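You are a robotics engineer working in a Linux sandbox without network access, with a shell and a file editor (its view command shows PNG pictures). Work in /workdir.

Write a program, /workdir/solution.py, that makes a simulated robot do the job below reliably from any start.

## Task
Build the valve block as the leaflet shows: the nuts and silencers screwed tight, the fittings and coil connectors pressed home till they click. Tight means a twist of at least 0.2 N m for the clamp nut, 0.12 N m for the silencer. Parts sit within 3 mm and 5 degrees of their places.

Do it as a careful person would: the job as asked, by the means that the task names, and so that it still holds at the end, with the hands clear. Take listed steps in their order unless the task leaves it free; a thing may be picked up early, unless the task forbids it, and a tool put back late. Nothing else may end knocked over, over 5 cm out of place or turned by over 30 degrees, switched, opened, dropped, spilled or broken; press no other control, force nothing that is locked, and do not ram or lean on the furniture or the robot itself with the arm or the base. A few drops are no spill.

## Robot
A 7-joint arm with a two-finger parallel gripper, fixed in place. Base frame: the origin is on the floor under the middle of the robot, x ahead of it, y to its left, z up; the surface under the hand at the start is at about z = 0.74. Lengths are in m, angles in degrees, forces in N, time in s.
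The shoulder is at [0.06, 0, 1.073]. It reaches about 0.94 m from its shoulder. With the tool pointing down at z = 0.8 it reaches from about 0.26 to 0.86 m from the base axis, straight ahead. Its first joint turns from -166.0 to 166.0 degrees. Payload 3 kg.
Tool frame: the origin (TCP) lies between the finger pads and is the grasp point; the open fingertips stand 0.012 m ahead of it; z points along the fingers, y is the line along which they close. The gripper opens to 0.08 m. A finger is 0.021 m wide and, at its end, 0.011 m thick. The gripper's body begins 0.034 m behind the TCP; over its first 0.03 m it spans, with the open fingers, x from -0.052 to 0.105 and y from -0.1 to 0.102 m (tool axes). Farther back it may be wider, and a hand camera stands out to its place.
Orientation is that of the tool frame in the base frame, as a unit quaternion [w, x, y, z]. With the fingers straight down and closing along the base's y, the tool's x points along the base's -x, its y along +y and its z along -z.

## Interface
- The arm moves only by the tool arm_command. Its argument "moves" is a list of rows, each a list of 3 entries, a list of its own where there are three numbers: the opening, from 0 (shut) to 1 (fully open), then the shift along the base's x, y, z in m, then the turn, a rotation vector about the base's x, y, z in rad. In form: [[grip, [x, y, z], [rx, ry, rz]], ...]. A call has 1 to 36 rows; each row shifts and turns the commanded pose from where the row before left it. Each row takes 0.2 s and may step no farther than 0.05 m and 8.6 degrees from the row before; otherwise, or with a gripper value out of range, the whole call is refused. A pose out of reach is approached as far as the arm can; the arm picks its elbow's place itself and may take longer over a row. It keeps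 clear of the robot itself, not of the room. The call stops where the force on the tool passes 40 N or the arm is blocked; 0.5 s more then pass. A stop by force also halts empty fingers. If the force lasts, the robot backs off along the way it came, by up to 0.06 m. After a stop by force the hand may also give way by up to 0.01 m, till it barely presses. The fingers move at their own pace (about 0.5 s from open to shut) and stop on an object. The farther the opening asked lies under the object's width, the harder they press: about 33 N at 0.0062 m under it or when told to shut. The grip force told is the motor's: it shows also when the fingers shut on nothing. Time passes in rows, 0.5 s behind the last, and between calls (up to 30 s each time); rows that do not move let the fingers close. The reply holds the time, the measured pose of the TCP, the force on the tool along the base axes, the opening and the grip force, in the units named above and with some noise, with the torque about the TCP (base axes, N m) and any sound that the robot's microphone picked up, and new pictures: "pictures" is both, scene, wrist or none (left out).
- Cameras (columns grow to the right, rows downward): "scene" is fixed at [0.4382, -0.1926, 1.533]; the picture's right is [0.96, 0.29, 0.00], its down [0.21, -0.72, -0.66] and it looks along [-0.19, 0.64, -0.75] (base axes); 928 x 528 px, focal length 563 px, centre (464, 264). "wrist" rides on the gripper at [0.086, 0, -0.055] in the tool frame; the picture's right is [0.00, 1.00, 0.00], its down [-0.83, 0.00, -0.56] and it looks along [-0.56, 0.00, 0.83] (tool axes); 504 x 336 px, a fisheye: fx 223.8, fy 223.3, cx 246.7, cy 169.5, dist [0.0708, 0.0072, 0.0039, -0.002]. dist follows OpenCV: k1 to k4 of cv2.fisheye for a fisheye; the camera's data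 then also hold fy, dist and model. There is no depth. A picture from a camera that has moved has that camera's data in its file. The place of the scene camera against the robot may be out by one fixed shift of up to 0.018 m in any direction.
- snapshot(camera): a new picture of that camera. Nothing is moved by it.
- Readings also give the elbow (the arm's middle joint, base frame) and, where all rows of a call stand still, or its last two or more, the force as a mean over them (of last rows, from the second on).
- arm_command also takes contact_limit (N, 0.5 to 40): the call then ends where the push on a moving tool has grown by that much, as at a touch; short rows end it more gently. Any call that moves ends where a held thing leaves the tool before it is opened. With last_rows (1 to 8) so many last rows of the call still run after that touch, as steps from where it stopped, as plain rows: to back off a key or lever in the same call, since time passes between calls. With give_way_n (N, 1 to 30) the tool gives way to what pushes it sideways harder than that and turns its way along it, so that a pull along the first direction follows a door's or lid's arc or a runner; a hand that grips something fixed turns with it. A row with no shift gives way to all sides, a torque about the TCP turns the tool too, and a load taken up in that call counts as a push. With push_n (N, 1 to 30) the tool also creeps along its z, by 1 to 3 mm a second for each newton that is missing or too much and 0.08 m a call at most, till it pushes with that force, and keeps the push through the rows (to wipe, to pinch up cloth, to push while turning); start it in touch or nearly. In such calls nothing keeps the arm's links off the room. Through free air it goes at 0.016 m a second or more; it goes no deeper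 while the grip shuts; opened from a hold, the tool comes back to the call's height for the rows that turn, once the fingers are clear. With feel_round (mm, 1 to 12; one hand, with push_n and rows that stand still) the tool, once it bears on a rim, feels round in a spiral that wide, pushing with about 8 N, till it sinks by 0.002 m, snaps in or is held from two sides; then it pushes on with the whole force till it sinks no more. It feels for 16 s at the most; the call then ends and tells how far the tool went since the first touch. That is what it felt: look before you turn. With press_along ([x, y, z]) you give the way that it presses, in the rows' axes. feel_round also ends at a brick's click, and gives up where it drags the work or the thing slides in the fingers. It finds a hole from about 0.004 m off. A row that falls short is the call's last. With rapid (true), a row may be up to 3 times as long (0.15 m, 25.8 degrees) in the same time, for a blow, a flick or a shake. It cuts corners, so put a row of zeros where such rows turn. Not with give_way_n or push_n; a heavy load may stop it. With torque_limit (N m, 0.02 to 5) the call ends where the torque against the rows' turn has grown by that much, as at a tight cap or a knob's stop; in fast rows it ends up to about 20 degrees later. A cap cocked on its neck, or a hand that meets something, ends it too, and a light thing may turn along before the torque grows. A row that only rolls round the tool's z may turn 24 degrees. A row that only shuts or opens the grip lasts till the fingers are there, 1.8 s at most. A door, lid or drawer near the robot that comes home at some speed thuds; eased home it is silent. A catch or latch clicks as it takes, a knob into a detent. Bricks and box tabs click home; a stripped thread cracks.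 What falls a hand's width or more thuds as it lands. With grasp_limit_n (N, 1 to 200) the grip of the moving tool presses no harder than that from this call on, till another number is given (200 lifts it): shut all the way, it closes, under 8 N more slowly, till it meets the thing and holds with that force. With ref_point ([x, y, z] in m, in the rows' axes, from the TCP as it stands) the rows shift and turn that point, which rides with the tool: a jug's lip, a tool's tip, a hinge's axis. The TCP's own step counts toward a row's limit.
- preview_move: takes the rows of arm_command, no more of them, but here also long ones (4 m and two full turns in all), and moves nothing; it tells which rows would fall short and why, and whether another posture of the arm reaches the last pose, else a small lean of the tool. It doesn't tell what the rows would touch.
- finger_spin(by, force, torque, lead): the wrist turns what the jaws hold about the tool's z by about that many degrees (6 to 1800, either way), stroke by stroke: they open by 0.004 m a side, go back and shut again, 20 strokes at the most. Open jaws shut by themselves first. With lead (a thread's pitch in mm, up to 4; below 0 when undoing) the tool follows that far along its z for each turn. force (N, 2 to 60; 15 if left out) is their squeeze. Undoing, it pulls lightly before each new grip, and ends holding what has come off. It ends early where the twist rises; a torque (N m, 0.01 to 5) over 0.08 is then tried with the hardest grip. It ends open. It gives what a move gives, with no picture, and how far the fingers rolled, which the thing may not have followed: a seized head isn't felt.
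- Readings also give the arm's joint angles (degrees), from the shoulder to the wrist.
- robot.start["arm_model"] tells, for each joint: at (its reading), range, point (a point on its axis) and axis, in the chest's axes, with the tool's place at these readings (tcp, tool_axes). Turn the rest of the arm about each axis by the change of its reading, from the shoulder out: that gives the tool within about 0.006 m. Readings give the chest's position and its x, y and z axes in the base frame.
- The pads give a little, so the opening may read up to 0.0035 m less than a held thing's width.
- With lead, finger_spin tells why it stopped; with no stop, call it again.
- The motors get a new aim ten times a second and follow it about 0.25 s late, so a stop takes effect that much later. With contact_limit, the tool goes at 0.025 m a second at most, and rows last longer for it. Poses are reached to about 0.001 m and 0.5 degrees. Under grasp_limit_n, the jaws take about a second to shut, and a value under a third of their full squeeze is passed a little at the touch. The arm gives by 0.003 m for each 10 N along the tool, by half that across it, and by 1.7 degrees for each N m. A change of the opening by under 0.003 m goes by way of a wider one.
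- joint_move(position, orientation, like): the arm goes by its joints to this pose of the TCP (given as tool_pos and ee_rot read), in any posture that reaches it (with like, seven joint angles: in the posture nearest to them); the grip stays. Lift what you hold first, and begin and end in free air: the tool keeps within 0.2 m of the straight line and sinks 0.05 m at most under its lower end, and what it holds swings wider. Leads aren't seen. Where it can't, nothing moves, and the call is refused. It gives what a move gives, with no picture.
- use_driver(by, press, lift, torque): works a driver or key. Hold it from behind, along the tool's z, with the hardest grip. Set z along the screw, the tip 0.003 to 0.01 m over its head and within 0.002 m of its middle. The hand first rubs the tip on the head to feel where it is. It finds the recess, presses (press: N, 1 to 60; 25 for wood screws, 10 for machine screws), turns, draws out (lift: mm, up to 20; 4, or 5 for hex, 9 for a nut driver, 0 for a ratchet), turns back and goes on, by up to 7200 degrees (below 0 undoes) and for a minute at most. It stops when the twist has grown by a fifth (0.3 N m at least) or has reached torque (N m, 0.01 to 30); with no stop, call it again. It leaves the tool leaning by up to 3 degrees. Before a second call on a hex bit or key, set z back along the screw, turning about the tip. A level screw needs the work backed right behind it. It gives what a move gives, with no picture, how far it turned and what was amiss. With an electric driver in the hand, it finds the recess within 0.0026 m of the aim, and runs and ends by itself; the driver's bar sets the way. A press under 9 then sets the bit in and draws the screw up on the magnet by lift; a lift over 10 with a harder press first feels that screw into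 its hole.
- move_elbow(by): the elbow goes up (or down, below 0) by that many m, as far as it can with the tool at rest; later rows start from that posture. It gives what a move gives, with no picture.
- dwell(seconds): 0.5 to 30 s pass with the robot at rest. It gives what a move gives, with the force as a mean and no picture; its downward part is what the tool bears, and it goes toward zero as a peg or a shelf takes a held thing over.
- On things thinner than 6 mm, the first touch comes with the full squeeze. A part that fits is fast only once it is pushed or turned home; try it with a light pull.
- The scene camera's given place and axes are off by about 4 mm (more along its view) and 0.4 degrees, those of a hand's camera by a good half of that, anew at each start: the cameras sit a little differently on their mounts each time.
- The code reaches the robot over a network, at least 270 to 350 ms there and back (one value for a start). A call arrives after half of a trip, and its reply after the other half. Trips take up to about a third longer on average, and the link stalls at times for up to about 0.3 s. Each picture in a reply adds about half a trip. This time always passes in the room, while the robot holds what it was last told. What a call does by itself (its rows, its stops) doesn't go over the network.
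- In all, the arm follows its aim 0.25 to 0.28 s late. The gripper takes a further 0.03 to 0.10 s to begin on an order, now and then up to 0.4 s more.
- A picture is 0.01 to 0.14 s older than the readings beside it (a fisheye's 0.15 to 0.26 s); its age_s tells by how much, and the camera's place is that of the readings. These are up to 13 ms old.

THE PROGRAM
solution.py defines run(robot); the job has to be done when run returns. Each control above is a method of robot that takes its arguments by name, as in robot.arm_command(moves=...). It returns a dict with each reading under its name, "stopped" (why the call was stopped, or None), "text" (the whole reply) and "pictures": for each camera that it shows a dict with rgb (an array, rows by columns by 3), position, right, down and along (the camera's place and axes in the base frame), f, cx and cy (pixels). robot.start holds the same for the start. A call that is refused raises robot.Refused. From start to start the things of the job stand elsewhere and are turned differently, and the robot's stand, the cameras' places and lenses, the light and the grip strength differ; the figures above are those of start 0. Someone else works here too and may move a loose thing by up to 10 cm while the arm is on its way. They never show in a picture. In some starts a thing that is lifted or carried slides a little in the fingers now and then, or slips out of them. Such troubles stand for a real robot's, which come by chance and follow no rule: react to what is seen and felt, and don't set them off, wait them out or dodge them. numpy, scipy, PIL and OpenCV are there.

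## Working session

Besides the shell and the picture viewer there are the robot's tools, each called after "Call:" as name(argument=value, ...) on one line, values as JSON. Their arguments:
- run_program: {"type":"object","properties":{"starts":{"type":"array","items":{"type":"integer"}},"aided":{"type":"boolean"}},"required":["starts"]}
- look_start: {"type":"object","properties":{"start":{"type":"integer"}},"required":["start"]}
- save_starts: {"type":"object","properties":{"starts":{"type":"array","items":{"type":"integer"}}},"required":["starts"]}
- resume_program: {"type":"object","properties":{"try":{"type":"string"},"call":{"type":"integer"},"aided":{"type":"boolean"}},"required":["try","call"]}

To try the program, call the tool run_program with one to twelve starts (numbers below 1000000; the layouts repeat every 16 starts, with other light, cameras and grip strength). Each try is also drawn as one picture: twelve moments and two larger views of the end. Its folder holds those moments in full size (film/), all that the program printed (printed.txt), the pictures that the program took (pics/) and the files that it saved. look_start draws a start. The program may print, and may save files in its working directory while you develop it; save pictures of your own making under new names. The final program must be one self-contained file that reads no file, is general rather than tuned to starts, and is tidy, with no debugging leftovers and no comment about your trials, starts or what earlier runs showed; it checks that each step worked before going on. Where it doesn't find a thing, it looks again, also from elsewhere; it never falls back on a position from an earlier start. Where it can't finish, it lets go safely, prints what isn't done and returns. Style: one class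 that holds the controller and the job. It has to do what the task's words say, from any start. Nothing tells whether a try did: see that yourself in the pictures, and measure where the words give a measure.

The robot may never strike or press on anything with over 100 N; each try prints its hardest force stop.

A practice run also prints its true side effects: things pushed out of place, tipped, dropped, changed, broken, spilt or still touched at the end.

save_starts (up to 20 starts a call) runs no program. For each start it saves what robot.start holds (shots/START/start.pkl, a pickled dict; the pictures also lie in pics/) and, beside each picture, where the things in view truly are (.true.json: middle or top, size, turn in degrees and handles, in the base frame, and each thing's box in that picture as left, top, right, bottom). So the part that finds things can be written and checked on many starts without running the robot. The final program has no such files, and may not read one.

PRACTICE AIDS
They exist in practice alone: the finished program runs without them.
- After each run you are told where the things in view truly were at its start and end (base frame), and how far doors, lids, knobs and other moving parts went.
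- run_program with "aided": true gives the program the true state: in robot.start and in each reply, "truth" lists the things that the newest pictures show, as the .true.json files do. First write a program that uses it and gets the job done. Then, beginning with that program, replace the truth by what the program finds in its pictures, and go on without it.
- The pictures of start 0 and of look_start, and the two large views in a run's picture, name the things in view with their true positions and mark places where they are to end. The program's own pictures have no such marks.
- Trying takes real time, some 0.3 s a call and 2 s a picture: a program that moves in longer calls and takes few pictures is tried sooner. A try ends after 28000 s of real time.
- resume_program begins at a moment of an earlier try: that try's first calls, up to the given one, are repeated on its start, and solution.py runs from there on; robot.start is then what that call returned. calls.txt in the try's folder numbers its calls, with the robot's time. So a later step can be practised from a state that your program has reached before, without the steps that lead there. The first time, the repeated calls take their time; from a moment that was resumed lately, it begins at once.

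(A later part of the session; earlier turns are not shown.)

View /workdir/runs/032_start313/film.png

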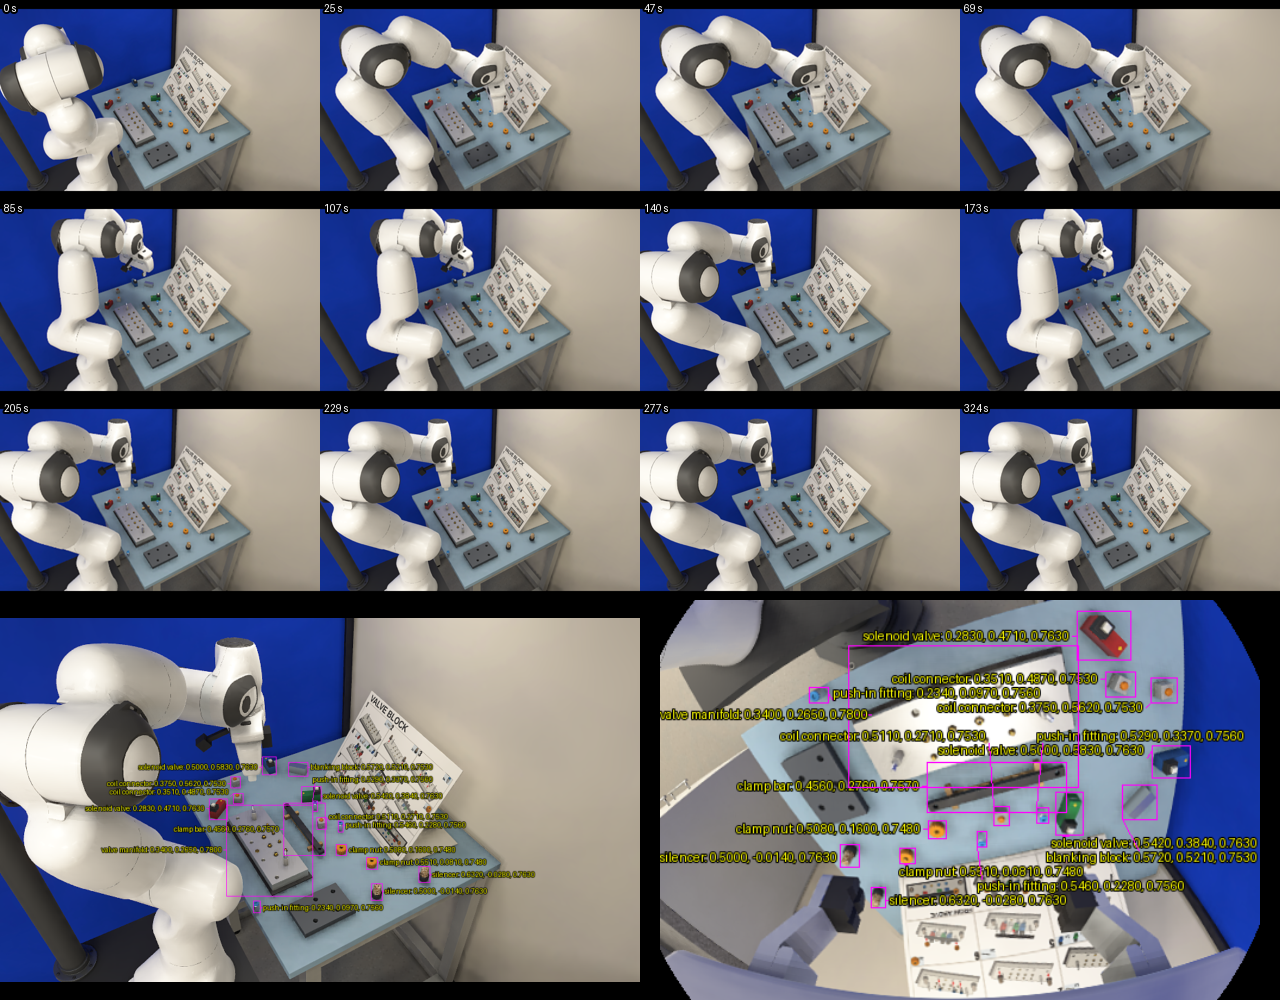

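View /workdir/runs/032_start323/film.png

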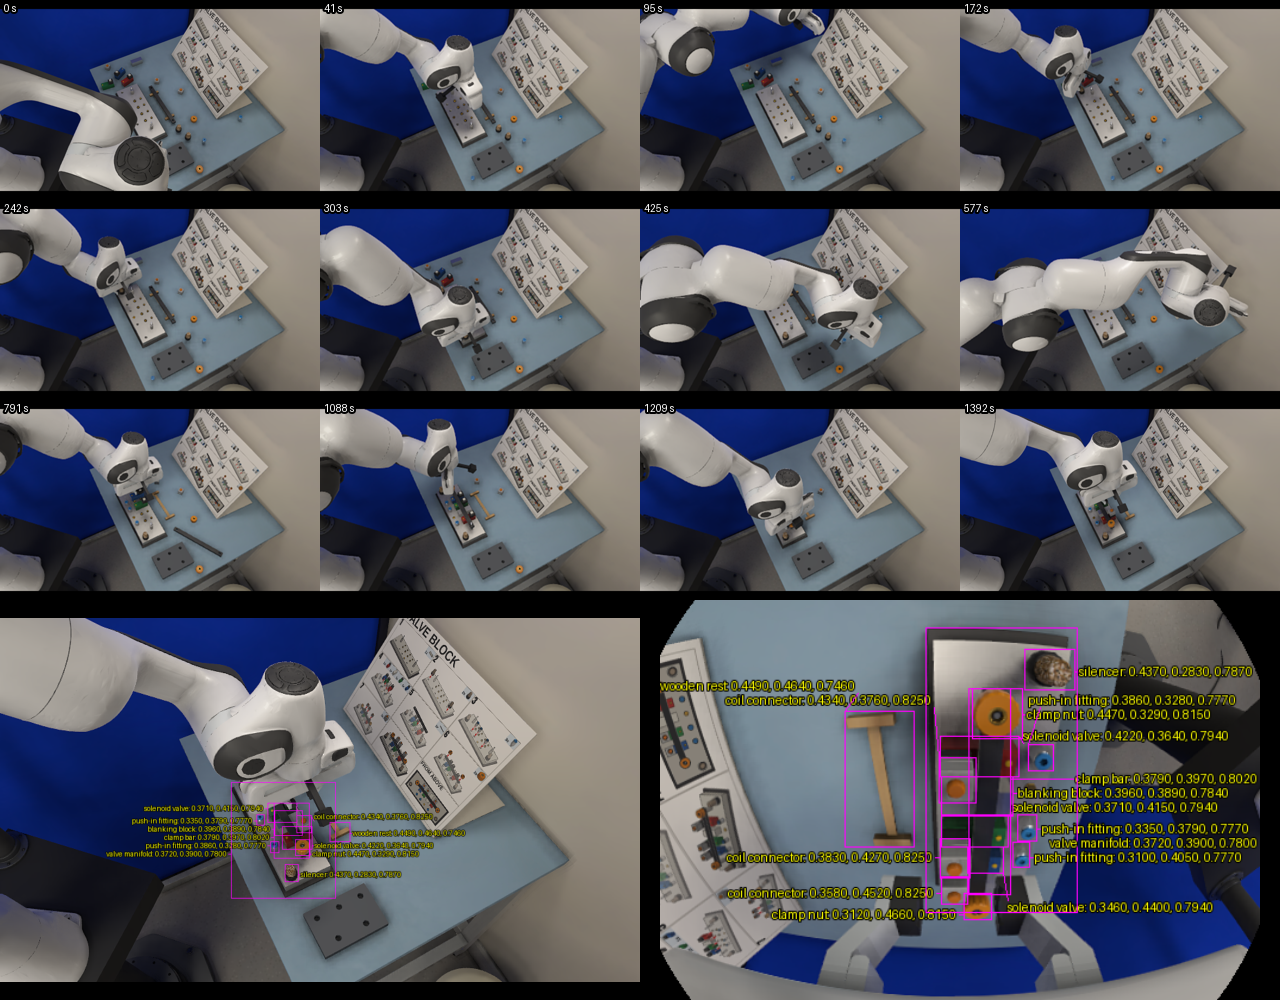

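```bash
cd /workdir; wc -l src/*; cat dev/build.sh; cat src/f_arm*
```

```text
  151 src/a_geometry.py
  149 src/b_models.py
   40 src/c_vision0.py
   88 src/d_vision1.py
  216 src/e_vision2.py
  198 src/f_arm.py
  179 src/g_plan.py
  751 src/h_job.py
 1772 total
cd /workdir; cat src/[a-h]_*.py > dev/final.py
if [ "$1" = final ]; then cp dev/final.py solution.py; else cat dev/final.py dev/tail.py $1 > solution.py; fi


# The arm

def tool_pose(reading):
    pose = shift(*np.multiply(reading['tool_pos'], 1000) - TABLE_HEIGHT * Z)
    pose[:3, :3] = Rotation.from_quat(np.roll(reading['ee_rot'], -1)).as_matrix()
    return pose


def make_arm(start):
    """The arm's joints at the start, their useful ranges, and points that enclose its wrist and its column."""
    model = start['arm_model']
    pivots = (np.array(model['point']) + start['chest position']) * 1000 - TABLE_HEIGHT * Z
    axes, limits = unit(np.array(model['axis'])), np.array(model['range'])
    limits[3] += 26, 3  # the elbow is straight well before one limit, and works close to the other
    balls = pivots[5], pivots[5] + 75 * axes[5], pivots[6] - 90 * axes[6], pivots[6] - 150 * axes[6]
    return Record(rest=np.array(model['at']), limits=limits, pivots=pivots, axes=axes, tool=tool_pose(start),
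                  wrist=np.concatenate([middle + 58 * SIGHTS for middle in balls]),
                  column=[rod('unknown', 115, 0, pivots[0, 2] + 70, *pivots[0, :2])])


def links(arm, joints):
    """How each link has moved since the start, for each set of joint angles."""
    turns = (joints - arm.rest)[..., None] * arm.axes
    moves = motion(np.concatenate([0 * turns, turns], -1))
    moves[..., :3, 3] = arm.pivots - np.einsum('njab,jb->nja', moves[..., :3, :3], arm.pivots)
    for joint in range(1, 7):
        moves[:, joint] = moves[:, joint - 1] @ moves[:, joint]
    return moves


def solve(arm, tools, joints, kept=None):
    """Joint angles near the given ones for the tool poses, and which are reached; one joint may be kept as it is."""
    joints, busy = joints + np.zeros((len(tools), 7)), np.ones(len(tools), bool)
    lowest, highest = np.r_[arm.limits[:6] + (5.5, -5.5), [(-np.inf, np.inf)]].T
    ease = np.where(np.arange(7) == kept, 0, (1, 1, 0.25, 1, 1, 1, 1))
    for _ in range(20):
        angles = joints[busy]
        moves = links(arm, angles)
        reached = moves[:, 6] @ arm.tool
        miss = np.c_[(tools[busy] - reached)[:, :3, 3], 300 * np.radians(spin(reached, tools[busy]))]
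        axes = (moves[..., :3, :3] @ arm.axes[..., None])[..., 0]
        levers = reached[:, None, :3, 3] - (moves @ shift(*arm.pivots.T))[..., :3, 3]
        effects = ease[:, None] * np.concatenate([np.cross(axes, levers), 300 * axes], 2)
        for _ in range(2):
            step = np.linalg.solve(effects @ effects.swapaxes(1, 2) + 50 * np.eye(7), effects @ miss[..., None])
            effects *= np.where(step < 0, (angles > lowest)[..., None], (angles < highest)[..., None])
        step = ease * step[..., 0] / np.maximum(1, abs(step).max(1) / 0.5)
        joints[busy] = (angles + np.degrees(step)).clip(lowest, highest)
        busy[busy] = length(miss) > 1
        if not busy.any():
            break
    return joints, ~busy


def strain(arm, joints):
    """A cost that grows toward the joints' limits."""
    margins = np.minimum(joints - arm.limits[:, 0], arm.limits[:, 1] - joints)
    costs = 3 * ((1 - margins / 25).clip(0) ** 2).sum(1) + (joints[:, 4] / 70) ** 2
    return np.where(margins.min(1) > 5, costs + abs(joints[:, 6] - arm.limits[6].mean()) / 300, np.inf)


# Keeping clear

CELL = 1.5
MAX_LEAN = 52
POSTURES = (  # joint angles to start from, the joint that is kept, and a cost
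    ((0, 25, 0, 120, 0, 45, 0), 2, 0),
    ((0, 25, 0, 120, 0, -15, 0), 2, 1),
    ((-30, 25, 30, 120, 0, 25, 0), 2, 2.5),
    ((30, 25, -30, 120, 0, 25, 0), 2, 2.5),
    ((-65, -30, 85, 165, 70, 30, -45), 4, 6))
DETOURS = ([], [(1, 0)], [(0, 0.35)], [(2, 0.35)], [(1, 0.5)], [(0, 0.35), (2, 0.35)],
           [(0, 0.35), (1, 0.5), (2, 0.35)], [(0, 0.9), (2, 0.9)])
MARGINS = 1.5, 3, 4.5, 7.5, 12
ROOM_COSTS = np.array([np.inf, 12, 4, 1.5, 0.5, 0])


def make_ground(table, obstacles):
    """Height map round the table, grown by each margin, and how much bare table there is round each cell."""
    border = round(150 / CELL)
    frame = shift(table.width / 2 + border * CELL, border * CELL) @ inv(table.pose)
    heights = np.zeros((round(table.depth / CELL) + 2 * border, round(table.width / CELL) + 2 * border), np.float32)
    for solids, pose in obstacles:
        local = frame @ pose
        for body in solids:
            corners = apply(local, body.corners)[:, 1::-1] / CELL
            low, high = np.int32([corners.min(0), corners.max(0) + 2]).clip(0, heights.shape)
            window = slice(low[0], high[0]), slice(low[1], high[1])
            rows, columns = np.mgrid[window]
            eyes = apply(inv(local), np.dstack([columns * CELL, rows * CELL, np.full(rows.shape, 1000)]))
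            heights[window] = np.maximum(heights[window], 1000 - entry(body, eyes, -local[None, 2:3, :3]))
    layers = []
    for margin in MARGINS:
        disc = np.uint8(np.hypot(*np.mgrid[-8:9, -8:9]) < margin / CELL + 0.5)
        layers.append(cv2.dilate(heights + (heights > 0) * np.float32(max(0.6 * margin - 1.5, 0)), disc) + 1.5)
    bare = np.pad(np.uint8(heights == 0)[border:-border, border:-border], border)
    return Record(frame=frame, size=heights.shape, layers=np.reshape(layers, (len(MARGINS), -1)),
                  space=CELL * cv2.distanceTransform(bare, cv2.DIST_L2, 5).ravel())


def cells(ground, poses, points):
    """Map cells and heights of points that are carried to each of the poses."""
    local = np.float32(ground.frame @ poses)
    across, along, height = np.moveaxis(local[..., :3, :3] @ np.float32(points.T) + local[..., :3, 3:], -2, 0)
    rows, columns = np.int32(along / CELL + 0.5), np.int32(across / CELL + 0.5)
    return rows.clip(0, ground.size[0] - 1) * ground.size[1] + columns.clip(0, ground.size[1] - 1), height


def room(ground, poses, points):
    """For each pose, how many of the margins all the points keep."""
    index, height = cells(ground, poses, points)
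    near = np.nonzero(height < ground.layers[-1].take(index))
    kept = np.full(len(poses), len(MARGINS))
    np.minimum.at(kept, near[0], (height[near] > ground.layers[:, index[near]]).sum(0))
    return kept


@lru_cache(64)
def hand_points(narrow, wide):
    """Points on the hand as its fingers go from one opening to another, too close in front to let a stud through."""
    fingers, body = hand_solids(narrow)[:4] + hand_solids(wide)[:4], hand_solids(wide)[5:]
    eyes = np.mgrid[-55:110:5.0, -110:110:5, 0:1].reshape(3, -1).T
    depths = np.min([entry(piece, eyes, -Z[None]) for piece in body], 0)
    front = eyes[depths < np.inf] - np.outer(depths[depths < np.inf], Z)
    return np.float32(np.r_[edge_points(fingers, 3).points, face_points(fingers, 1000).points,
                            edge_points(body, 6).points, face_points(body, 1500).points, front])


def lean_costs(downness, limit):
    lean = np.degrees(np.arccos(downness.clip(-1, 1)))
    return np.where(lean < limit, (lean / 20) ** 2 + 0.6 * (lean > 7), np.inf)


def raised(poses, height):
    return shift(z=(height - poses[..., 2, 3]).clip(0)) @ poses


def postures(arm, ground, tools):
    """The best joint angles for each tool pose, which is to be reached from above, and their costs."""
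    wrist = tools[:, :3, 3] - 200 * tools[:, :3, 2] - arm.pivots[0]
    bearing = np.degrees(np.arctan2(wrist[:, 1], wrist[:, 0]))
    yaw = np.degrees(np.arctan2(-tools[:, 0, 1] - tools[:, 1, 0], tools[:, 1, 1] - tools[:, 0, 0]))
    headings = np.c_[bearing, np.zeros((len(tools), 5)), bearing - yaw]
    best, costs, middle = np.zeros((len(tools), 7)), np.full(len(tools), np.inf), arm.limits[6].mean()
    for guess, kept, penalty in POSTURES:
        rows = np.flatnonzero((costs > penalty + 1) & (length(wrist) < (810 if kept == 2 else 360)))
        if len(rows):
            low, reached = solve(arm, tools[rows], headings[rows] + guess, kept)
            low[:, 6] = (low[:, 6] - middle + 180) % 360 - 180 + middle
            high, also_reached = solve(arm, raised(tools[rows], 140), low)
            cost = penalty + sum(strain(arm, joints) + ROOM_COSTS[room(ground, links(arm, joints)[:, 5], arm.wrist)]
                                 for joints in (low, high)) / 2
            better = reached & also_reached & (cost < costs[rows])
            better &= (abs(high - low)[:, 3:].max(1) < 50) & (abs(low[:, 4]) < 100)
            best[rows[better]], costs[rows[better]] = low[better], cost[better]
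    return best, costs


def rate(arm, ground, tools, hands, extras=0.0, lean=MAX_LEAN, cap=np.inf):
    """Costs of the likeliest tool poses, a row of them for each hand.

    They are infinite where the hand touches something, is out of reach or would cost more than the cap.
    """
    costs = lean_costs(-tools[..., 2, 2], lean) + extras
    for row, poses, points in zip(costs, tools, hands):
        uphill = np.float32(poses[row < cap, 2])
        row[row < cap] += np.where((uphill[:, :3] @ points.T).min(1) + uphill[:, 3] > 1.5, 0, np.inf)
        row[np.argsort(row)[80:]] = np.inf
        row[row < cap] += ROOM_COSTS[room(ground, poses[row < cap], points)]
    costs[costs < cap] += postures(arm, ground, tools[costs < cap])[1]
    return np.where(costs < cap, costs, np.inf)


def plan_route(arm, ground, ends, end_joints, lowest, points, hub, detours):
    """Low tool poses and their joint angles, by which the arm can swing from above one end to above the other.

    A detour stops at the start (0), halfway (1) or at the goal (2), each drawn by some share toward a hub.
    """
    guide_joints = np.linspace(*end_joints, 3)
    guides = np.array([ends[0], links(arm, guide_joints)[1, 6] @ arm.tool, ends[1]])
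    guides[1, :3, 3] = ends[:, :3, 3].mean(0)
    heights = [lowest] + [height for height in (60, 80, 100, 115, 130, 150, 180, 220, 280) if height > lowest]
    ways = sorted(product(heights, detours), key=lambda way: way[0] + 45 * len(way[1]))
    for wanted, (height, detour) in product((max(room(ground, raised(ends, 500), points).min(), 1), 1), ways):
        stops = (0, 0), *detour, (2, 0)
        tools = np.array([shift(*pull * (hub - guides[stop, :3, 3])[:2]) @ guides[stop] for stop, pull in stops])
        tools = raised(tools, height)
        joints, reached = solve(arm, tools, guide_joints[[stop for stop, _ in stops]])
        if reached[1:].all() and strain(arm, joints[1:]).max() < np.inf:
            moves = links(arm, np.concatenate([np.linspace(one, other, 3 + int(abs(other - one).sum() / 2))
                                               for one, other in zip(joints, joints[1:])]))
            path = shift(z=-10) @ moves[:, 6] @ arm.tool
            if (path[:, 2, 3].min() > height - 50 and room(ground, moves[:, 5], arm.wrist).min() > 0
                    and room(ground, path, points).min() >= wanted):
                return tools, joints
    raise RuntimeError('no clear way for the hand')
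```

```bash
cd /workdir; head -c 29000 src/h_job*
```

```text
class ValveBlockJob:
    """The controller and the job. A RuntimeError stands for a mishap, after which the table is looked over anew."""

    def __init__(self, robot):
        self.robot, self.now, self.mishaps = robot, robot.start, (RuntimeError, robot.Refused)
        self.aim, self.opening = self.tool, 1000 * self.now['width']
        self.arm = make_arm(robot.start)
        self.chance = np.random.default_rng(0)
        self.mount, self.table, self.voids = np.eye(4), None, []
        self.held, self.grasp, self.first_grasp = None, None, None
        self.width, self.dangling, self.clicked = 0.0, False, False
        self.seats, self.step = make_seats(), 1
        kinds = make_handlings()
        self.things = [Record(name=name, shape=shape, kind=kinds.get(name), pose=None, seat=None, failures=[])
                       for name, shape in make_shapes().items()
                       for _ in range(max(1, sum(seat.name == name for seat in self.seats)))]
        self.leaflet, self.manifold, self.holder = self.things[:3]

    # Moving

    @property
    def tool(self):
        return tool_pose(self.now)

    @property
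    def joints(self):
        return np.array(self.now['joint angles'])

    @property
    def hub(self):
        """A place on the table over which the arm has room to all sides."""
        return apply(self.table.pose, 100 * Y)

    def call(self, control, **arguments):
        """Works a control and returns why it stopped, if it did."""
        self.now = getattr(self.robot, control)(**arguments)
        heard = str(self.now.get('heard'))
        self.clicked = (self.clicked or 'snap' in heard or 'click' in heard) and 'pop' not in heard
        if self.held:
            self.check_hold()
        return self.now['stopped']

    def check_hold(self):
        """Notices by the opening when the held part is gone, or has slid down and hangs by a narrower piece."""
        part, width = self.held, 1000 * self.now['width']
        if width < 3:
            self.held, self.aim, self.opening = None, self.tool, RELEASE_GAP
            raise RuntimeError(f'the {part.name} slipped out of the fingers')
        if width < self.width - 6:
            self.aim, self.width = self.tool, width
            self.take(part, self.grasp @ inv(self.tool) @ shift(z=12) @ self.tool, dangling=True)
            raise RuntimeError(f'the {part.name} slid down in the fingers')

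    def glide(self, goal, speed=120.0, turning=40.0, least_rows=1, **limits):
        """Moves the tool along a straight line and returns whether one of the given limits stopped it."""
        way, swing = goal[:3, 3] - self.aim[:3, 3], spin(self.aim, goal)
        rows = max(least_rows, int(np.ceil(max(length(way) / speed, length(swing) / turning) / 0.2)))
        row = [min(self.opening / 80, 1.0), (way / rows / 1000).tolist(), np.radians(swing / rows).tolist()]
        for first in range(0, rows, 36):
            stopped = self.call('arm_command', moves=[row] * min(36, rows - first), **limits)
            if stopped:
                break
        lag = self.tool[:3, 3] - goal[:3, 3]
        if 'push_n' in limits:
            self.aim = self.tool if stopped else shift(z=lag[2] - GIVE * self.now['force'][2]) @ goal
        elif stopped and 'contact_limit' in limits:
            share = 1 + way @ lag / (way @ way + 1e-6)
            self.aim = stepped(self.aim, share * way, np.clip(share, 0, 1) * swing)
        elif stopped or length(lag) > 15:
            self.aim = self.tool
            raise RuntimeError(stopped or 'the arm fell short')
        else:
            self.aim = goal
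        return bool(stopped)

    def creep(self, goal, speed=25.0, force=4.0):
        """Moves the tool gently where nothing should be in the way."""
        if self.glide(goal, speed, contact_limit=force) and length(self.aim[:3, 3] - goal[:3, 3]) > 2:
            raise RuntimeError('the hand met something')

    def grip(self, opening):
        self.opening = opening
        self.glide(self.aim)

    def swing(self, goal, joints):
        """Moves the arm by its joints and returns whether it had a way there."""
        position = (goal[:3, 3] + TABLE_HEIGHT * Z) / 1000
        orientation = np.roll(Rotation.from_matrix(goal[:3, :3]).as_quat(), 1)
        try:
            stopped = self.call('joint_move', position=position.tolist(), orientation=orientation.tolist(),
                                like=joints.tolist())
        except self.robot.Refused:
            return False
        self.aim = self.tool if stopped else goal
        if stopped:
            raise RuntimeError(stopped)
        return True

    def go(self, goal, above=0.0, opening=None):
        """Takes the hand up, across and down to a height above a goal, clear of all that is known."""
        if self.held:
            points = np.r_[releasing_hand(self.width), apply(inv(self.grasp), self.held.shape.edges.points)]
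        else:
            points = hand_points(round(self.opening), round(self.opening))
        ground, stop = self.ground(), shift(z=above) @ goal
        last, costs = postures(self.arm, ground, goal[None])
        if costs[0] == np.inf:
            raise RuntimeError('a goal is out of reach')
        for extra, detours in (0, DETOURS), (30, DETOURS[-3:]), (60, DETOURS[-1:]):
            tools, joints = plan_route(self.arm, ground, np.array([self.aim, goal]), np.r_[[self.joints], last],
                                       max(self.aim[2, 3], stop[2, 3]) + extra, points, self.hub, detours)
            if tools[0, 2, 3] > self.aim[2, 3] + 1:
                self.glide(tools[0])
            if all(map(self.swing, tools[1:], joints[1:])):
                break
        else:
            raise RuntimeError('the arm finds no way')
        if opening not in (None, self.opening) or self.aim[2, 3] > stop[2, 3] + 1:
            self.opening = self.opening if opening is None else opening
            self.glide(stop, 80)

    def feel(self):
        """The mean upward force on the tool."""
        self.call('dwell', seconds=1)
        return self.now['force'][2]

    def push(self, force, **feeling):
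        """Presses down till the force is borne or a click is heard."""
        for _ in range(4):
            stopped = self.glide(self.aim, least_rows=6, push_n=force, press_along=[0, 0, -1], **feeling)
            if stopped or self.clicked or self.now['force'][2] > 0.6 * force:
                return

    def roll(self, degrees, way=np.zeros(3), pace=23, **limits):
        """Rolls the tool about its own axis, by the pace in each row, and returns how far it got."""
        rows, before, swing = int(abs(degrees) // pace) + 1, self.tool, self.aim[:3, 2] * degrees
        row = [self.opening / 80, (way / rows / 1000).tolist(), np.radians(swing / rows).tolist()]
        if self.call('arm_command', moves=[row] * rows, **limits):
            self.aim = self.tool
            if not limits:
                raise RuntimeError(self.now['stopped'])
            return (spin(self.tool, before)[2] + 10) % 360 - 10
        self.aim = stepped(self.aim, way, swing)
        if 'push_n' in limits:
            self.aim[2, 3] = self.tool[2, 3] - GIVE * limits['push_n']
        return degrees

    def ease_off(self):
        if self.now['force'][2] > 2:
            self.glide(shift(z=GIVE * self.now['force'][2]) @ self.aim, 10)

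    def let_go(self):
        """Takes the push off, opens the fingers a little and draws them up clear."""
        self.held = None
        self.ease_off()
        self.grip(self.width + RELEASE_GAP)
        self.glide(shift(z=25) @ self.aim, 30)

    # Knowing where things are

    def scenery(self, *left_out):
        """Solids and pose of each thing whose place is known."""
        for thing in self.things:
            if thing.seat:
                thing.pose = self.manifold.pose @ thing.seat.place
        if self.held:
            self.held.pose = self.tool @ inv(self.grasp)
        return [(thing.shape.solids, thing.pose) for thing in self.things
                if thing.pose is not None and not any(thing is other for other in left_out)]

    def ground(self, *left_out, step=0):
        """The map of what the hand must keep clear of, with the seats up to a step of the leaflet filled."""
        solids = {thing.name: thing.shape.solids for thing in self.things}
        coming = [(solids[seat.name], self.manifold.pose @ seat.place) for seat in self.seats
                  if seat.step <= step and not seat.part]
        fixed = [(self.table.walls, self.table.pose), (self.arm.column, np.eye(4))]
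        if self.leaflet.pose is not None:
            fixed.append((self.leaflet.shape.solids, self.leaflet.pose @ shift(y=-8)))
        return make_ground(self.table, fixed + self.scenery(self.held, *left_out) + coming)

    def loose_parts(self):
        return [thing for thing in self.things if thing.kind and not thing.seat and thing.pose is not None]

    def expect(self, views, *left_out):
        for view in views:
            expect(view, [(self.table.solids, self.table.pose)] + self.scenery(*left_out))

    def look(self):
        view = make_view(self.robot.snapshot(camera='wrist')['pictures']['wrist'], self.mount)
        view.masks = [(hand_solids(round(1000 * self.now['width']))[:5], self.tool)]
        self.expect([view])
        read_colours(view, view.expected == SHADE['table'])
        return view

    def look_from(self, tools):
        """Views from those of the tool poses that can be reached."""
        ground, hand = self.ground(), hand_points(80, 80)
        costs = rate(self.arm, ground, np.array([tools]), [hand])[0]
        views = []
        for tool in np.array(tools)[costs < 10]:
            self.go(tool)
            views.append(self.look())
        return views

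    def look_at(self, point, distance, last_view, *left_out):
        """A view of a point from a side where nothing hides it, and well away from the last view."""
        tools = down(*point, np.arange(0, 360, 20), [[0], [20], [40]]).reshape(-1, 4, 4) @ shift(z=-distance)
        eyes = apply(tools, apply(inv(self.tool), last_view.pose[:3, 3]))
        costs = rate(self.arm, self.ground(), tools[None], [hand_points(80, 80)])[0]
        costs += length(spin(self.aim, tools)) / 40 + 20 * (1 - length(eyes - last_view.pose[:3, 3]) / 110).clip(0)
        for solids, pose in self.scenery(*left_out):
            costs += 10 * ~in_sight(solids, apply(inv(pose), point + 0 * eyes), apply(inv(pose), eyes))
        return self.look_from([tools[costs.argmin()]])

    def refit(self, thing, views, reach=1.5):
        """Corrects a thing's place on the table, and returns whether the views bear it out."""
        self.expect(views, thing)
        spread = slides(thing.shape, reach) * [1, 1, 0, 0, 0, 1]
        match = settle(thing.shape, thing.pose[None], views, spread, self.chance)
        if match.quality > thing.shape.doubt and match.seen > 0.15:
            thing.pose = untwisted(thing.shape, match.pose, thing.pose)
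            return True
        return False

    def refit_manifold(self, view):
        """Follows the manifold as it creeps, by its own edges and those of the parts that are done."""
        done = [seat for seat in self.seats if seat.done]
        solids = self.manifold.shape.solids + [solid(body.colour, apply(seat.place, body.corners))
                                               for seat in done for body in seat.part.shape.solids]
        block = Record(solids=solids, edges=edge_points(solids, 3), middle=self.manifold.shape.middle)
        for reach in 0, 3:
            if reach and not self.refit(self.manifold, [view], reach):
                raise RuntimeError('the manifold is not where it was')
            self.expect([view], self.manifold, *(seat.part for seat in done))
            self.manifold.pose, _, share = align(block, self.manifold.pose, [view], (1.5, 1.5, 0, 0, 0, 0.6),
                                                 spans=(6, 4, 3, 2, 1.5))
            if share > 0.52:
                return

    def refit_held(self, view, trusted=True):
        """Corrects the grasp by how the held part is seen: much as it was taken, or slid between the fingers."""
        part, taken = self.held, self.tool @ inv(self.first_grasp)
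        self.expect([view], part)
        snug, slid = (settle(part.shape, taken[None], [view], np.array(spread), self.chance, self.tool)
                      for spread in ((0.4, 0.2, 1.5, 0.2, 0.5, 0.2), (2, 0.3, 4, 0.5, 7, 0.5)))
        has_slid = slid.quality > max((1.2 if trusted else 1) * snug.quality, part.shape.doubt)
        self.grasp = inv(untwisted(part.shape, (slid if has_slid else snug).pose, taken)) @ self.tool
        if has_slid:
            self.first_grasp = self.grasp

    def find(self, thing, views):
        """Searches the views for a thing, on the table or lying loose in a seat, and enters it in them."""
        matches = search(thing.shape, views, self.table, self.scenery(thing) + self.voids, self.chance)
        matches += [self.in_seat(thing.shape, seat, views, thing.kind.rest)
                    for seat in self.open_seats(thing) if seat.step <= self.step]
        matches = [match for match in matches if match.quality > thing.shape.doubt and match.seen > 0.3]
        if matches:
            thing.pose = max(matches, key=lambda match: match.merit).pose
            for view in views:
                paint(view, thing.shape.solids, thing.pose)

    def find_manifold(self, views):
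        """Searches the views for the manifold, whatever is seated on it."""
        block = self.manifold, *(seat.part for seat in self.seats)
        self.expect(views, *block)
        matches = search(self.manifold.shape, views, self.table, self.scenery(*block), self.chance)
        best = max(matches, key=lambda match: match.merit, default=None)
        if best and best.quality > 0.7 * self.manifold.shape.doubt:
            self.manifold.pose = best.pose

    def overview(self, spread=0.0):
        """Views of the whole table; with a spread, from places and directions that differ at random."""
        places = [(0, 115, 90), (-0.24, 115, 90), (-0.21, 245, 115), (0.28, 245, 70), (0.24, 115, 90)]
        places = places + spread * self.chance.uniform(-1, 1, (5, 3)) * (0.17, 70, 60)
        return self.look_from([self.table.pose @ down(x * self.table.width, y, 215, yaw) for x, y, yaw in places])

    def corner_views(self, last_view):
        corners = np.array(list(product((-0.38, 0.38), (0.12, 0.72), [20]))) * (self.table.width, self.table.depth, 1)
        return [view for corner in apply(self.table.pose, corners) for view in self.look_at(corner, 170, last_view)]

    def survey(self, views):
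        """Finds everything afresh, and looks again from elsewhere while something is missing."""
        for attempt in range(3):
            if attempt:
                views = views[-5:] + (self.corner_views(views[-1]) if attempt == 1 else self.overview(1.0))
            moved = not self.refit(self.manifold, views)
            for thing in self.things[2:]:
                if not thing.seat and thing is not self.held:
                    thing.pose = None
            if moved:
                self.find_manifold(views)
            self.expect(views)
            for thing in self.things:
                if thing.pose is None:
                    self.find(thing, views)
            self.voids = []
            if all(thing.pose is not None for thing in self.things):
                return

    def come_over_table(self):
        """Finds the table in the scene camera's picture and brings the arm over it with the elbow on top."""
        view = make_view(self.robot.snapshot(camera='scene')['pictures']['scene'])
        self.table = find_table([view], [pale_blue(view)], self.arm.pivots[0])
        goal = apply(self.table.pose, np.array([0, 115, 280]))
        for _ in range(6):
            roll = 0 if abs(self.joints[2]) < 60 else self.arm.limits[6].mean() - self.joints[6]
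            try:
                self.glide(shift(*goal - self.aim[:3, 3]) @ self.aim @ turn(Z, np.clip(roll, -60, 60)))
            except RuntimeError:
                self.aim = self.tool
            if length(goal - self.aim[:3, 3]) < 20 and abs(self.joints[2]) < 60:
                return
            self.call('move_elbow', by=0.3)
        raise RuntimeError('the arm does not come over the table')

    def get_bearings(self):
        """Finds the manifold, calibrates the hand's camera on it, then measures the table and finds the parts."""
        self.mount, self.manifold.pose = np.eye(4), None
        for attempt in range(4):
            views = self.overview(min(attempt, 1))
            self.leaflet.pose = None
            self.expect(views)
            self.find(self.leaflet, views)
            self.find(self.manifold, views)
            if self.manifold.pose is not None:
                break
        else:
            raise RuntimeError('the manifold is not in sight')
        x, y = self.manifold.pose[:2, 3] - self.arm.pivots[0, :2]
        frame = shift(*self.manifold.pose[:3, 3]) @ turn(Z, np.degrees(np.arctan2(y, x)))
        close = self.look_from([frame @ down(*place) for place in (
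            (0, -30, 120, -85), (30, 0, 120, 0), (60, 0, 130, 0, -25), (-30, 0, 130, 0, 25), (0, 30, 120, 85))])
        self.expect(views + close, self.manifold)
        self.manifold.pose, self.mount, share = align(
            self.manifold.shape, self.manifold.pose, views + close, (10, 10, 0, 0, 0, 2),
            spans=(12, 8, 6, 4, 3, 2, 1.5, 1.5), mount=(4, 4, 4, 0.5, 0.5, 0.5))
        if share < 0.5:
            raise RuntimeError('the views of the manifold do not agree')
        for view in views:
            view.pose = view.given @ self.mount
        masks = [(view.fit[SHADE['table']].reshape(view.rim.shape) > 0.6) & (view.depth > 150) for view in views]
        self.table = find_table(views, masks, self.arm.pivots[0])
        self.refit(self.leaflet, views, 5)
        self.survey(views)

    def inspect(self, part, tool, opening):
        """Looks closely at how a part lies."""
        self.go(tool, max(100 - tool[2, 3], 60), opening)
        views = [self.look()]
        self.expect(views, part)
        match = identify(part.shape, part.pose, views, self.chance)
        if not stands(match.pose) or not stands(part.pose):
            for _ in range(2):
                views += self.look_at(apply(part.pose, part.shape.middle), 100, views[-1], part)
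            self.expect(views, part)
            match = identify(part.shape, part.pose, views, self.chance)
        if match.quality < part.shape.doubt or match.seen < 0.4:
            self.voids.append((part.shape.solids, part.pose))
            raise RuntimeError(f'the {part.name} is not where it was')
        part.pose = untwisted(part.shape, match.pose, part.pose)

    # Choosing what to do

    def open_seats(self, part):
        return [seat for seat in self.seats if seat.name == part.name and not seat.part]

    def seat_poses(self, part):
        places = np.array([seat.place for seat in self.open_seats(part)])
        return (self.manifold.pose @ places[:, None] @ part.kind.twins).reshape(-1, 4, 4)

    def parking_places(self, part, ground):
        """Poses to let a part go at, the poses it then takes, and their costs."""
        places = list(table_places(self.arm, ground, self.table, part))
        if not part.kind.steady and self.holder.pose is not None:
            places += holder_places(ground, self.holder, part)
        return map(np.array, zip(*places))

    def plan_seating(self, part, pose, ground, cap=np.inf):
        plan = plan_move(self.arm, ground, part, pose, self.seat_poses(part), lean=part.kind.lean, cap=cap)
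        plan.seats = plan.cost < np.inf and plan.square
        return plan

    def plan_parking(self, part, ground, cap):
        releases, _, costs = self.parking_places(part, ground)
        plan = plan_move(self.arm, ground, part, part.pose, releases, costs + 12, cap=cap)
        plan.seats = False
        return plan

    def plan(self, part, *left_out, cap=np.inf):
        """How to take a part: straight to its seat if it is due and that goes well, else to an open place."""
        ground, due = self.ground(part, *left_out), self.open_seats(part)[0].step == self.step
        seating = self.plan_seating(part, part.pose, ground, cap if due else 0)
        if seating.cost < 22:
            return seating
        return min(seating, self.plan_parking(part, ground, min(seating.cost, cap)), key=lambda plan: plan.cost)

    def will_be_shut_in(self, part):
        """Whether the parts of the present step, once seated, would hinder the hand at a later one."""
        if self.open_seats(part)[0].step <= self.step or length(part.pose[:2, 3] - self.manifold.pose[:2, 3]) > 260:
            return False
        now, later = (self.ground(*self.loose_parts(), step=step) for step in (0, self.step))
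        cost = plan_move(self.arm, now, part, part.pose).cost
        return cost < np.inf and plan_move(self.arm, later, part, part.pose, cap=cost + 7).cost == np.inf

    def choose(self):
        """The part to move next: the easiest that is due, or else a neighbour that is in the way of one."""
        due = [part for part in self.loose_parts() if self.open_seats(part)[0].step == self.step]
        if not due:
            raise RuntimeError('a part is missing')
        for cap in 12, np.inf:
            best = min((self.plan(part, cap=cap) for part in due), key=lambda plan: plan.cost)
            if best.cost < np.inf:
                return best
        for part, other in product(due, self.loose_parts()):
            near = length(apply(part.pose, part.shape.corners) - other.pose[:3, 3]).min() < 130
            if near and other is not part and self.plan(part, other).cost < np.inf:
                plan = self.plan(other)
                if plan.cost < np.inf:
                    return plan
        return best

    # Handling parts

    def take(self, part, grasp, dangling=False):
        self.held, self.grasp, self.first_grasp, self.dangling = part, grasp, grasp, dangling

    def pick(self, plan):
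        """Takes a part as planned, aiming by a last picture."""
        part = plan.part
        part.failures.append(plan.start @ plan.approach)
        self.go(plan.start @ plan.approach, 30, plan.opening)
        part.pose = plan.start
        if not self.refit(part, [self.look()]) or length(part.pose[:3, 3] - plan.start[:3, 3]) > 6:
            raise RuntimeError(f'the {part.name} is not where it was')
        goal, self.width = part.pose @ plan.approach, plan.width
        self.glide(shift(z=24) @ goal, 25)
        self.creep(goal)
        self.grip(0)
        if not -4.5 < 1000 * self.now['width'] - plan.width < (2 if plan.square else 9):
            self.grip(plan.opening)
            raise RuntimeError(f'the fingers did not close squarely on the {part.name}')
        error = inv(goal) @ self.tool
        self.take(part, plan.grasp @ shift(error[0, 3], 0, error[2, 3]))
        if self.glide(shift(z=12) @ self.aim, 25, contact_limit=10):
            for seat in self.open_seats(part):
                if length((self.manifold.pose @ seat.place - part.pose)[:3, 3]) < 3 + part.kind.rest:
                    return self.leave_in(seat)
            self.let_go()
            raise RuntimeError(f'the {part.name} is caught')
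        part.failures.pop()

    def choose_place(self):
        """Where the held part is let go, how high above that the hand is sure to be clear, and how it then lies."""
        part, ground = self.held, self.ground()
        releases, ends, extras = self.parking_places(part, ground)
        later, hand = self.ground(step=self.open_seats(part)[0].step - 1), releasing_hand(self.width)
        options = []
        for spare, penalty in (0, 0), (2, 14), (6, 30), (15, 60):
            costs = rate(self.arm, ground, (shift(z=spare) @ releases @ self.grasp)[None], [hand], extras + penalty)[0]
            for index in np.argsort(costs)[:10]:
                if costs[index] < min(options, default=(np.inf,))[0] - 6:
                    seating = min(self.plan_seating(part, ends[index], later, 30).cost, 30)
                    options.append((costs[index] + seating, spare, index))
        if not options:
            raise RuntimeError(f'no place to set the {part.name} down')
        _, spare, index = min(options)
        return releases[index], spare, ends[index]

    def park(self):
        """Sets the held part down at an open place from which it can be taken well."""
        part = self.held
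        release, spare, end = self.choose_place()
        in_holder = apply(end, part.shape.corners)[:, 2].min() > 1
        self.go(shift(z=spare) @ release @ self.grasp, 25)
        view, before = self.look(), self.holder.pose
        if in_holder and self.refit(self.holder, [view], 3):
            release, end = self.holder.pose @ inv(before) @ [release, end]
        self.refit_held(view)
        target = shift(z=spare) @ release @ self.grasp
        if not self.glide(shift(z=12) @ target, 25, contact_limit=3):
            self.glide(shift(z=-5) @ target, 8, contact_limit=2)
        if in_holder and self.tool[2, 3] > target[2, 3] + 2.5:
            self.push(3, feel_round=3)
            if self.tool[2, 3] > target[2, 3] + 4:
                raise RuntimeError(f'the {part.name} does not go into the holder')
        if part.kind.topples and release[2, 2] < 0.5:
            self.topple()
        self.let_go()
        part.pose = end

    def topple(self):
        """Pushes the held part, which leans on its edge, over with one finger as the other gets out of its way."""
        self.held, side = None, -np.sign(self.aim[2, 1]) * unit(self.aim[:2, 1])
        self.ease_off()
        for gap, along, up in (4, 3, 0.7), (4, 5, 0.7), (12, 5, 1.5), (12, 4, 0):
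            self.opening = self.width + gap
            self.glide(shift(*along * side, up) @ self.aim, 8)

    def drag(self, part):
        """Draws a part that is too hemmed in to be grasped a little way over the table."""
        start, end = plan_drag(self.arm, self.ground(part), part, self.hub)
        self.go(start, 15, 0)
        self.glide(shift(z=-3) @ start, 8, contact_limit=2)
        self.push(3)
        self.glide(end @ inv(start) @ self.aim, 10, contact_limit=10)

    def holds_fast(self):
        """Tries what is between the fingers with a light pull."""
        before = self.aim
        self.glide(shift(z=GIVE * self.feel() + 1.8) @ self.aim, 5)
        fast = self.feel() < -2.5
        self.glide(before, 5)
        return fast

    def press_home(self, target):
        """Lowers the held part into its seat and presses it; returns whether it went in."""
        kind, self.clicked = self.held.kind, False
        sunk = target[2, 3] + kind.rest + min(4, 0.4 * (kind.entry - kind.rest))
        if not self.glide(shift(z=kind.entry + 3) @ target, 15, contact_limit=4):
            self.glide(shift(z=-3) @ target, 7, contact_limit=4)
        self.push(kind.push)
        if self.tool[2, 3] > sunk and not self.clicked:
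            self.push(kind.push, feel_round=3)
            self.push(kind.push)
        if self.tool[2, 3] < sunk and kind.clicks and not self.clicked:
            self.push(1.8 * kind.push)
            return self.clicked or self.holds_fast()
        return self.clicked or self.tool[2, 3] < sunk

    def leave_in(self, seat):
        """Lets go of the held part in a seat and looks whether it stays there."""
        part = self.held
        seat.part, seat.done, part.seat = part, not part.kind.thread, seat
        self.let_go()
        if seat.done:
            self.check_seated([seat], [self.look()])

    def insert(self):
        """Carries the held part to a seat and presses it in."""
        part, poses = self.held, self.seat_poses(self.held)
        costs = rate(self.arm, self.ground(), (poses @ self.grasp)[None], [releasing_hand(self.width)],
                     lean=part.kind.lean + 5)[0]
        if costs.min() == np.inf:
            return self.park()
        seat = self.open_seats(part)[costs.argmin() // len(part.kind.twins)]
        place = inv(self.manifold.pose) @ poses[costs.argmin()]
        self.go(self.manifold.pose @ place @ self.grasp, max(95 - place[2, 3], 35))
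        for attempt in range(4):
            view = self.look()
            self.refit_manifold(view)
            self.refit_held(view, trusted=attempt < 2)
            target = self.manifold.pose @ place @ self.grasp
            if attempt and self.press_home(target):
                return self.leave_in(seat)
            clear = shift(z=part.kind.entry + 14) @ target
            self.ease_off()
            if not attempt:
                self.glide(clear, 40, 20)
            elif self.glide(raised(self.aim, clear[2, 3]), 20, contact_limit=10):
                return self.leave_in(seat)
        self.park()
        raise RuntimeErr
```

```bash
cd /workdir; tail -c +29001 src/h_job*
```

```text
or(f'the {part.name} does not go in')

    def in_seat(self, shape, seat, views, slack):
        """How well the views show a part in a seat, or raised by up to some slack."""
        poses = shift(z=np.linspace(0, slack, 3)) @ self.manifold.pose @ seat.place
        return settle(shape, poses, views, np.r_[0.5, 0.5, 0.7, 0, 0, 0.5], self.chance)

    def vacate(self, seat):
        seat.part.seat = None
        seat.part, seat.done = None, False

    def check_seated(self, seats, views):
        """Frees a seat whose part is not seen in it."""
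        for seat in seats:
            part = seat.part
            self.expect(views, part)
            match = self.in_seat(part.shape, seat, views, 0 if seat.done else part.kind.rest)
            if match.seen > 0.45 and match.quality < 0.45 * part.shape.doubt:
                self.vacate(seat)
                raise RuntimeError(f'the {seat.name} is not in its seat')

    def screwing_arc(self, seat, width):
        """The tool pose from which the hand can roll farthest round a seat, and how far that is."""
        over = self.manifold.pose @ seat.place @ down(0, 0, seat.part.kind.thread.height, 0)
        ground, tools = self.ground(seat.part), over @ turn(Z, [0, 120, 240])
        joints, costs = postures(self.arm, ground, tools)
        off_middle = joints[costs.argmin(), 6] - self.arm.limits[6].mean()
        tools = tools[costs.argmin()] @ turn(Z, np.arange(-140, 141, 4) - off_middle)
        ends = np.flatnonzero(np.diff(np.r_[0, room(ground, tools, releasing_hand(width)) > 1, 0])).reshape(-1, 2)
        if not len(ends):
            raise RuntimeError(f'no room to turn the {seat.name}')
        first, beyond = max(ends, key=np.ptp)
        spare = max(beyond - first - 60, 0) // 2
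        return tools[first + spare], 4 * (beyond - first - 1 - 2 * spare)

    def tighten(self, thread, arc, twists):
        """Turns on in small steps, noting the twist after each, while it is there but not yet enough."""
        rolled = 0
        while rolled + STEP < arc and not is_tight(thread, twists):
            yielding = (0.12 * np.multiply(self.now['force'], (1, 1, 2))).clip(-0.6, 0.6)
            rolled += self.roll(STEP, yielding, pace=3)
            twists.append(self.now['torque'][2])
            if len(twists) > 4 and max(twists[-5:]) < 0.075:
                twists.clear()
                break
        return rolled

    def stroke(self, thread, span, twists):
        """One turn of the hand: briskly while the part runs freely, in steps once it has seated."""
        rolled = 0
        for _ in range(4):
            if not twists and rolled + STEP < span:
                rolled += self.roll(span - rolled, pace=16, push_n=3, torque_limit=0.6 * thread.needed + 0.02)
            rolled += self.tighten(thread, span - rolled, twists)
        return rolled

    def unscrew(self, seat, start, span):
        """Turns a part back to the start of its thread."""
        for _ in range(int(seat.turned // span) + 2):
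            self.grip(self.width + RELEASE_GAP)
            self.roll(span, start[:3, 3] - self.aim[:3, 3])
            self.grip(0)
            self.roll(-span, pace=16)
        seat.turned = 0.0

    def screw(self, seat):
        """Turns a part stroke by stroke till it is tight."""
        part, thread, self.width = seat.part, seat.part.kind.thread, seat.part.kind.widths[0]
        self.go(self.screwing_arc(seat, self.width)[0], 30, self.width + 12)
        view = self.look()
        self.refit_manifold(view)
        self.check_seated([seat], [view])
        start, span = self.screwing_arc(seat, self.width)
        self.creep(start)
        twists, backed_off = [], False
        for _ in range(int(1.5 * thread.run / span) + 8):
            self.grip(0)
            if not -4.5 < 1000 * self.now['width'] - self.width < 2:
                self.let_go()
                raise RuntimeError(f'the fingers did not close squarely on the {seat.name}')
            rolled = self.stroke(thread, span, twists)
            seat.turned += rolled
            if is_tight(thread, twists) and (backed_off or seat.turned > 0.5 * thread.run):
                seat.done, seat.twist = True, max(twists)
                return self.let_go()
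            self.grip(self.width + RELEASE_GAP)
            self.roll(-rolled, start[:3, 3] - self.aim[:3, 3])
            if is_tight(thread, twists):
                self.unscrew(seat, start, span)
                twists, backed_off = [], True
        self.grip(0)
        if self.holds_fast():
            self.let_go()
        else:
            self.vacate(seat)
            self.take(part, inv(shift(z=part.kind.rest) @ part.pose) @ self.tool)
        raise RuntimeError(f'the {seat.name} does not come tight')

    # The job

    def move(self, plan):
        """Inspects a part, plans again by what is seen, and takes it up."""
        part, tool = plan.part, plan.start @ plan.approach
        part.failures.append(tool)
        self.inspect(part, tool, plan.opening)
        part.failures.pop()
        plan = self.plan(part)
        if plan.cost < np.inf:
            self.pick(plan)
        if self.held:
            self.insert() if plan.seats else self.park()

    def advance(self):
        """Does the next piece of work."""
        waiting = [seat for seat in self.seats if not seat.done]
        loose = [seat for seat in waiting if seat.part]
        if self.held:
            self.insert() if self.open_seats(self.held)[0].step == self.step else self.park()
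        elif loose:
            self.screw(loose[0])
        elif waiting[0].step != self.step:
            self.step = waiting[0].step
            for part in self.loose_parts():
                if self.will_be_shut_in(part):
                    plan = self.plan(part)
                    if plan.cost < np.inf:
                        self.move(plan)
        elif (plan := self.choose()).cost < np.inf:
            self.move(plan)
        else:
            self.drag(plan.part)
            raise RuntimeError(f'the {plan.part.name} was hemmed in')

    def reorient(self):
        """Looks the table over, from scratch as long as the work has not begun."""
        if self.step == 1:
            self.come_over_table()
            self.get_bearings()
            return
        self.glide(shift(z=20) @ self.aim, 30)
        self.glide(raised(self.aim, 140))
        self.glide(shift(*20 * unit((self.hub - self.aim[:3, 3])[:2])) @ self.aim)
        if self.held and self.dangling:
            self.park()
        self.survey(self.overview(0.3))

    def build(self):
        """Works till all is done, or till many moves and mishaps in a row have brought no headway."""
        most_done, patience, lost = 0, PATIENCE, True
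        while most_done < len(self.seats) and patience > 0:
            try:
                if lost:
                    self.reorient()
                lost, patience = False, patience - 1
                self.advance()
            except self.mishaps as mishap:
                print(f'Setback: {mishap}.')
                lost, patience = True, patience - 3
            done = sum(seat.done for seat in self.seats)
            if done > most_done:
                most_done, patience = done, PATIENCE

    def put_down(self):
        """Sets the held part down at an open place or, failing that, right below."""
        try:
            self.park()
        except RuntimeError:
            if self.held:
                self.glide(shift(z=-self.aim[2, 3]) @ self.aim, 25, contact_limit=3)
                self.let_go()

    def finish(self):
        """Builds the block, leaves the hand empty and clear, and tells what is not done."""
        self.build()
        try:
            if self.held:
                self.put_down()
            self.glide(raised(self.aim, 180))
        except self.mishaps as mishap:
            print(f'While drawing back: {mishap}.')
        faults = [f'{seat.name} not fitted' for seat in self.seats if not seat.done]
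        faults += [f'{seat.name} not tight' for seat in self.seats
                   if seat.done and seat.twist and seat.twist < seat.part.kind.thread.needed]
        print('Not done: ' + ', '.join(faults) + '.' if faults else 'The valve block is built.')


def run(robot):
    ValveBlockJob(robot).finish()
```

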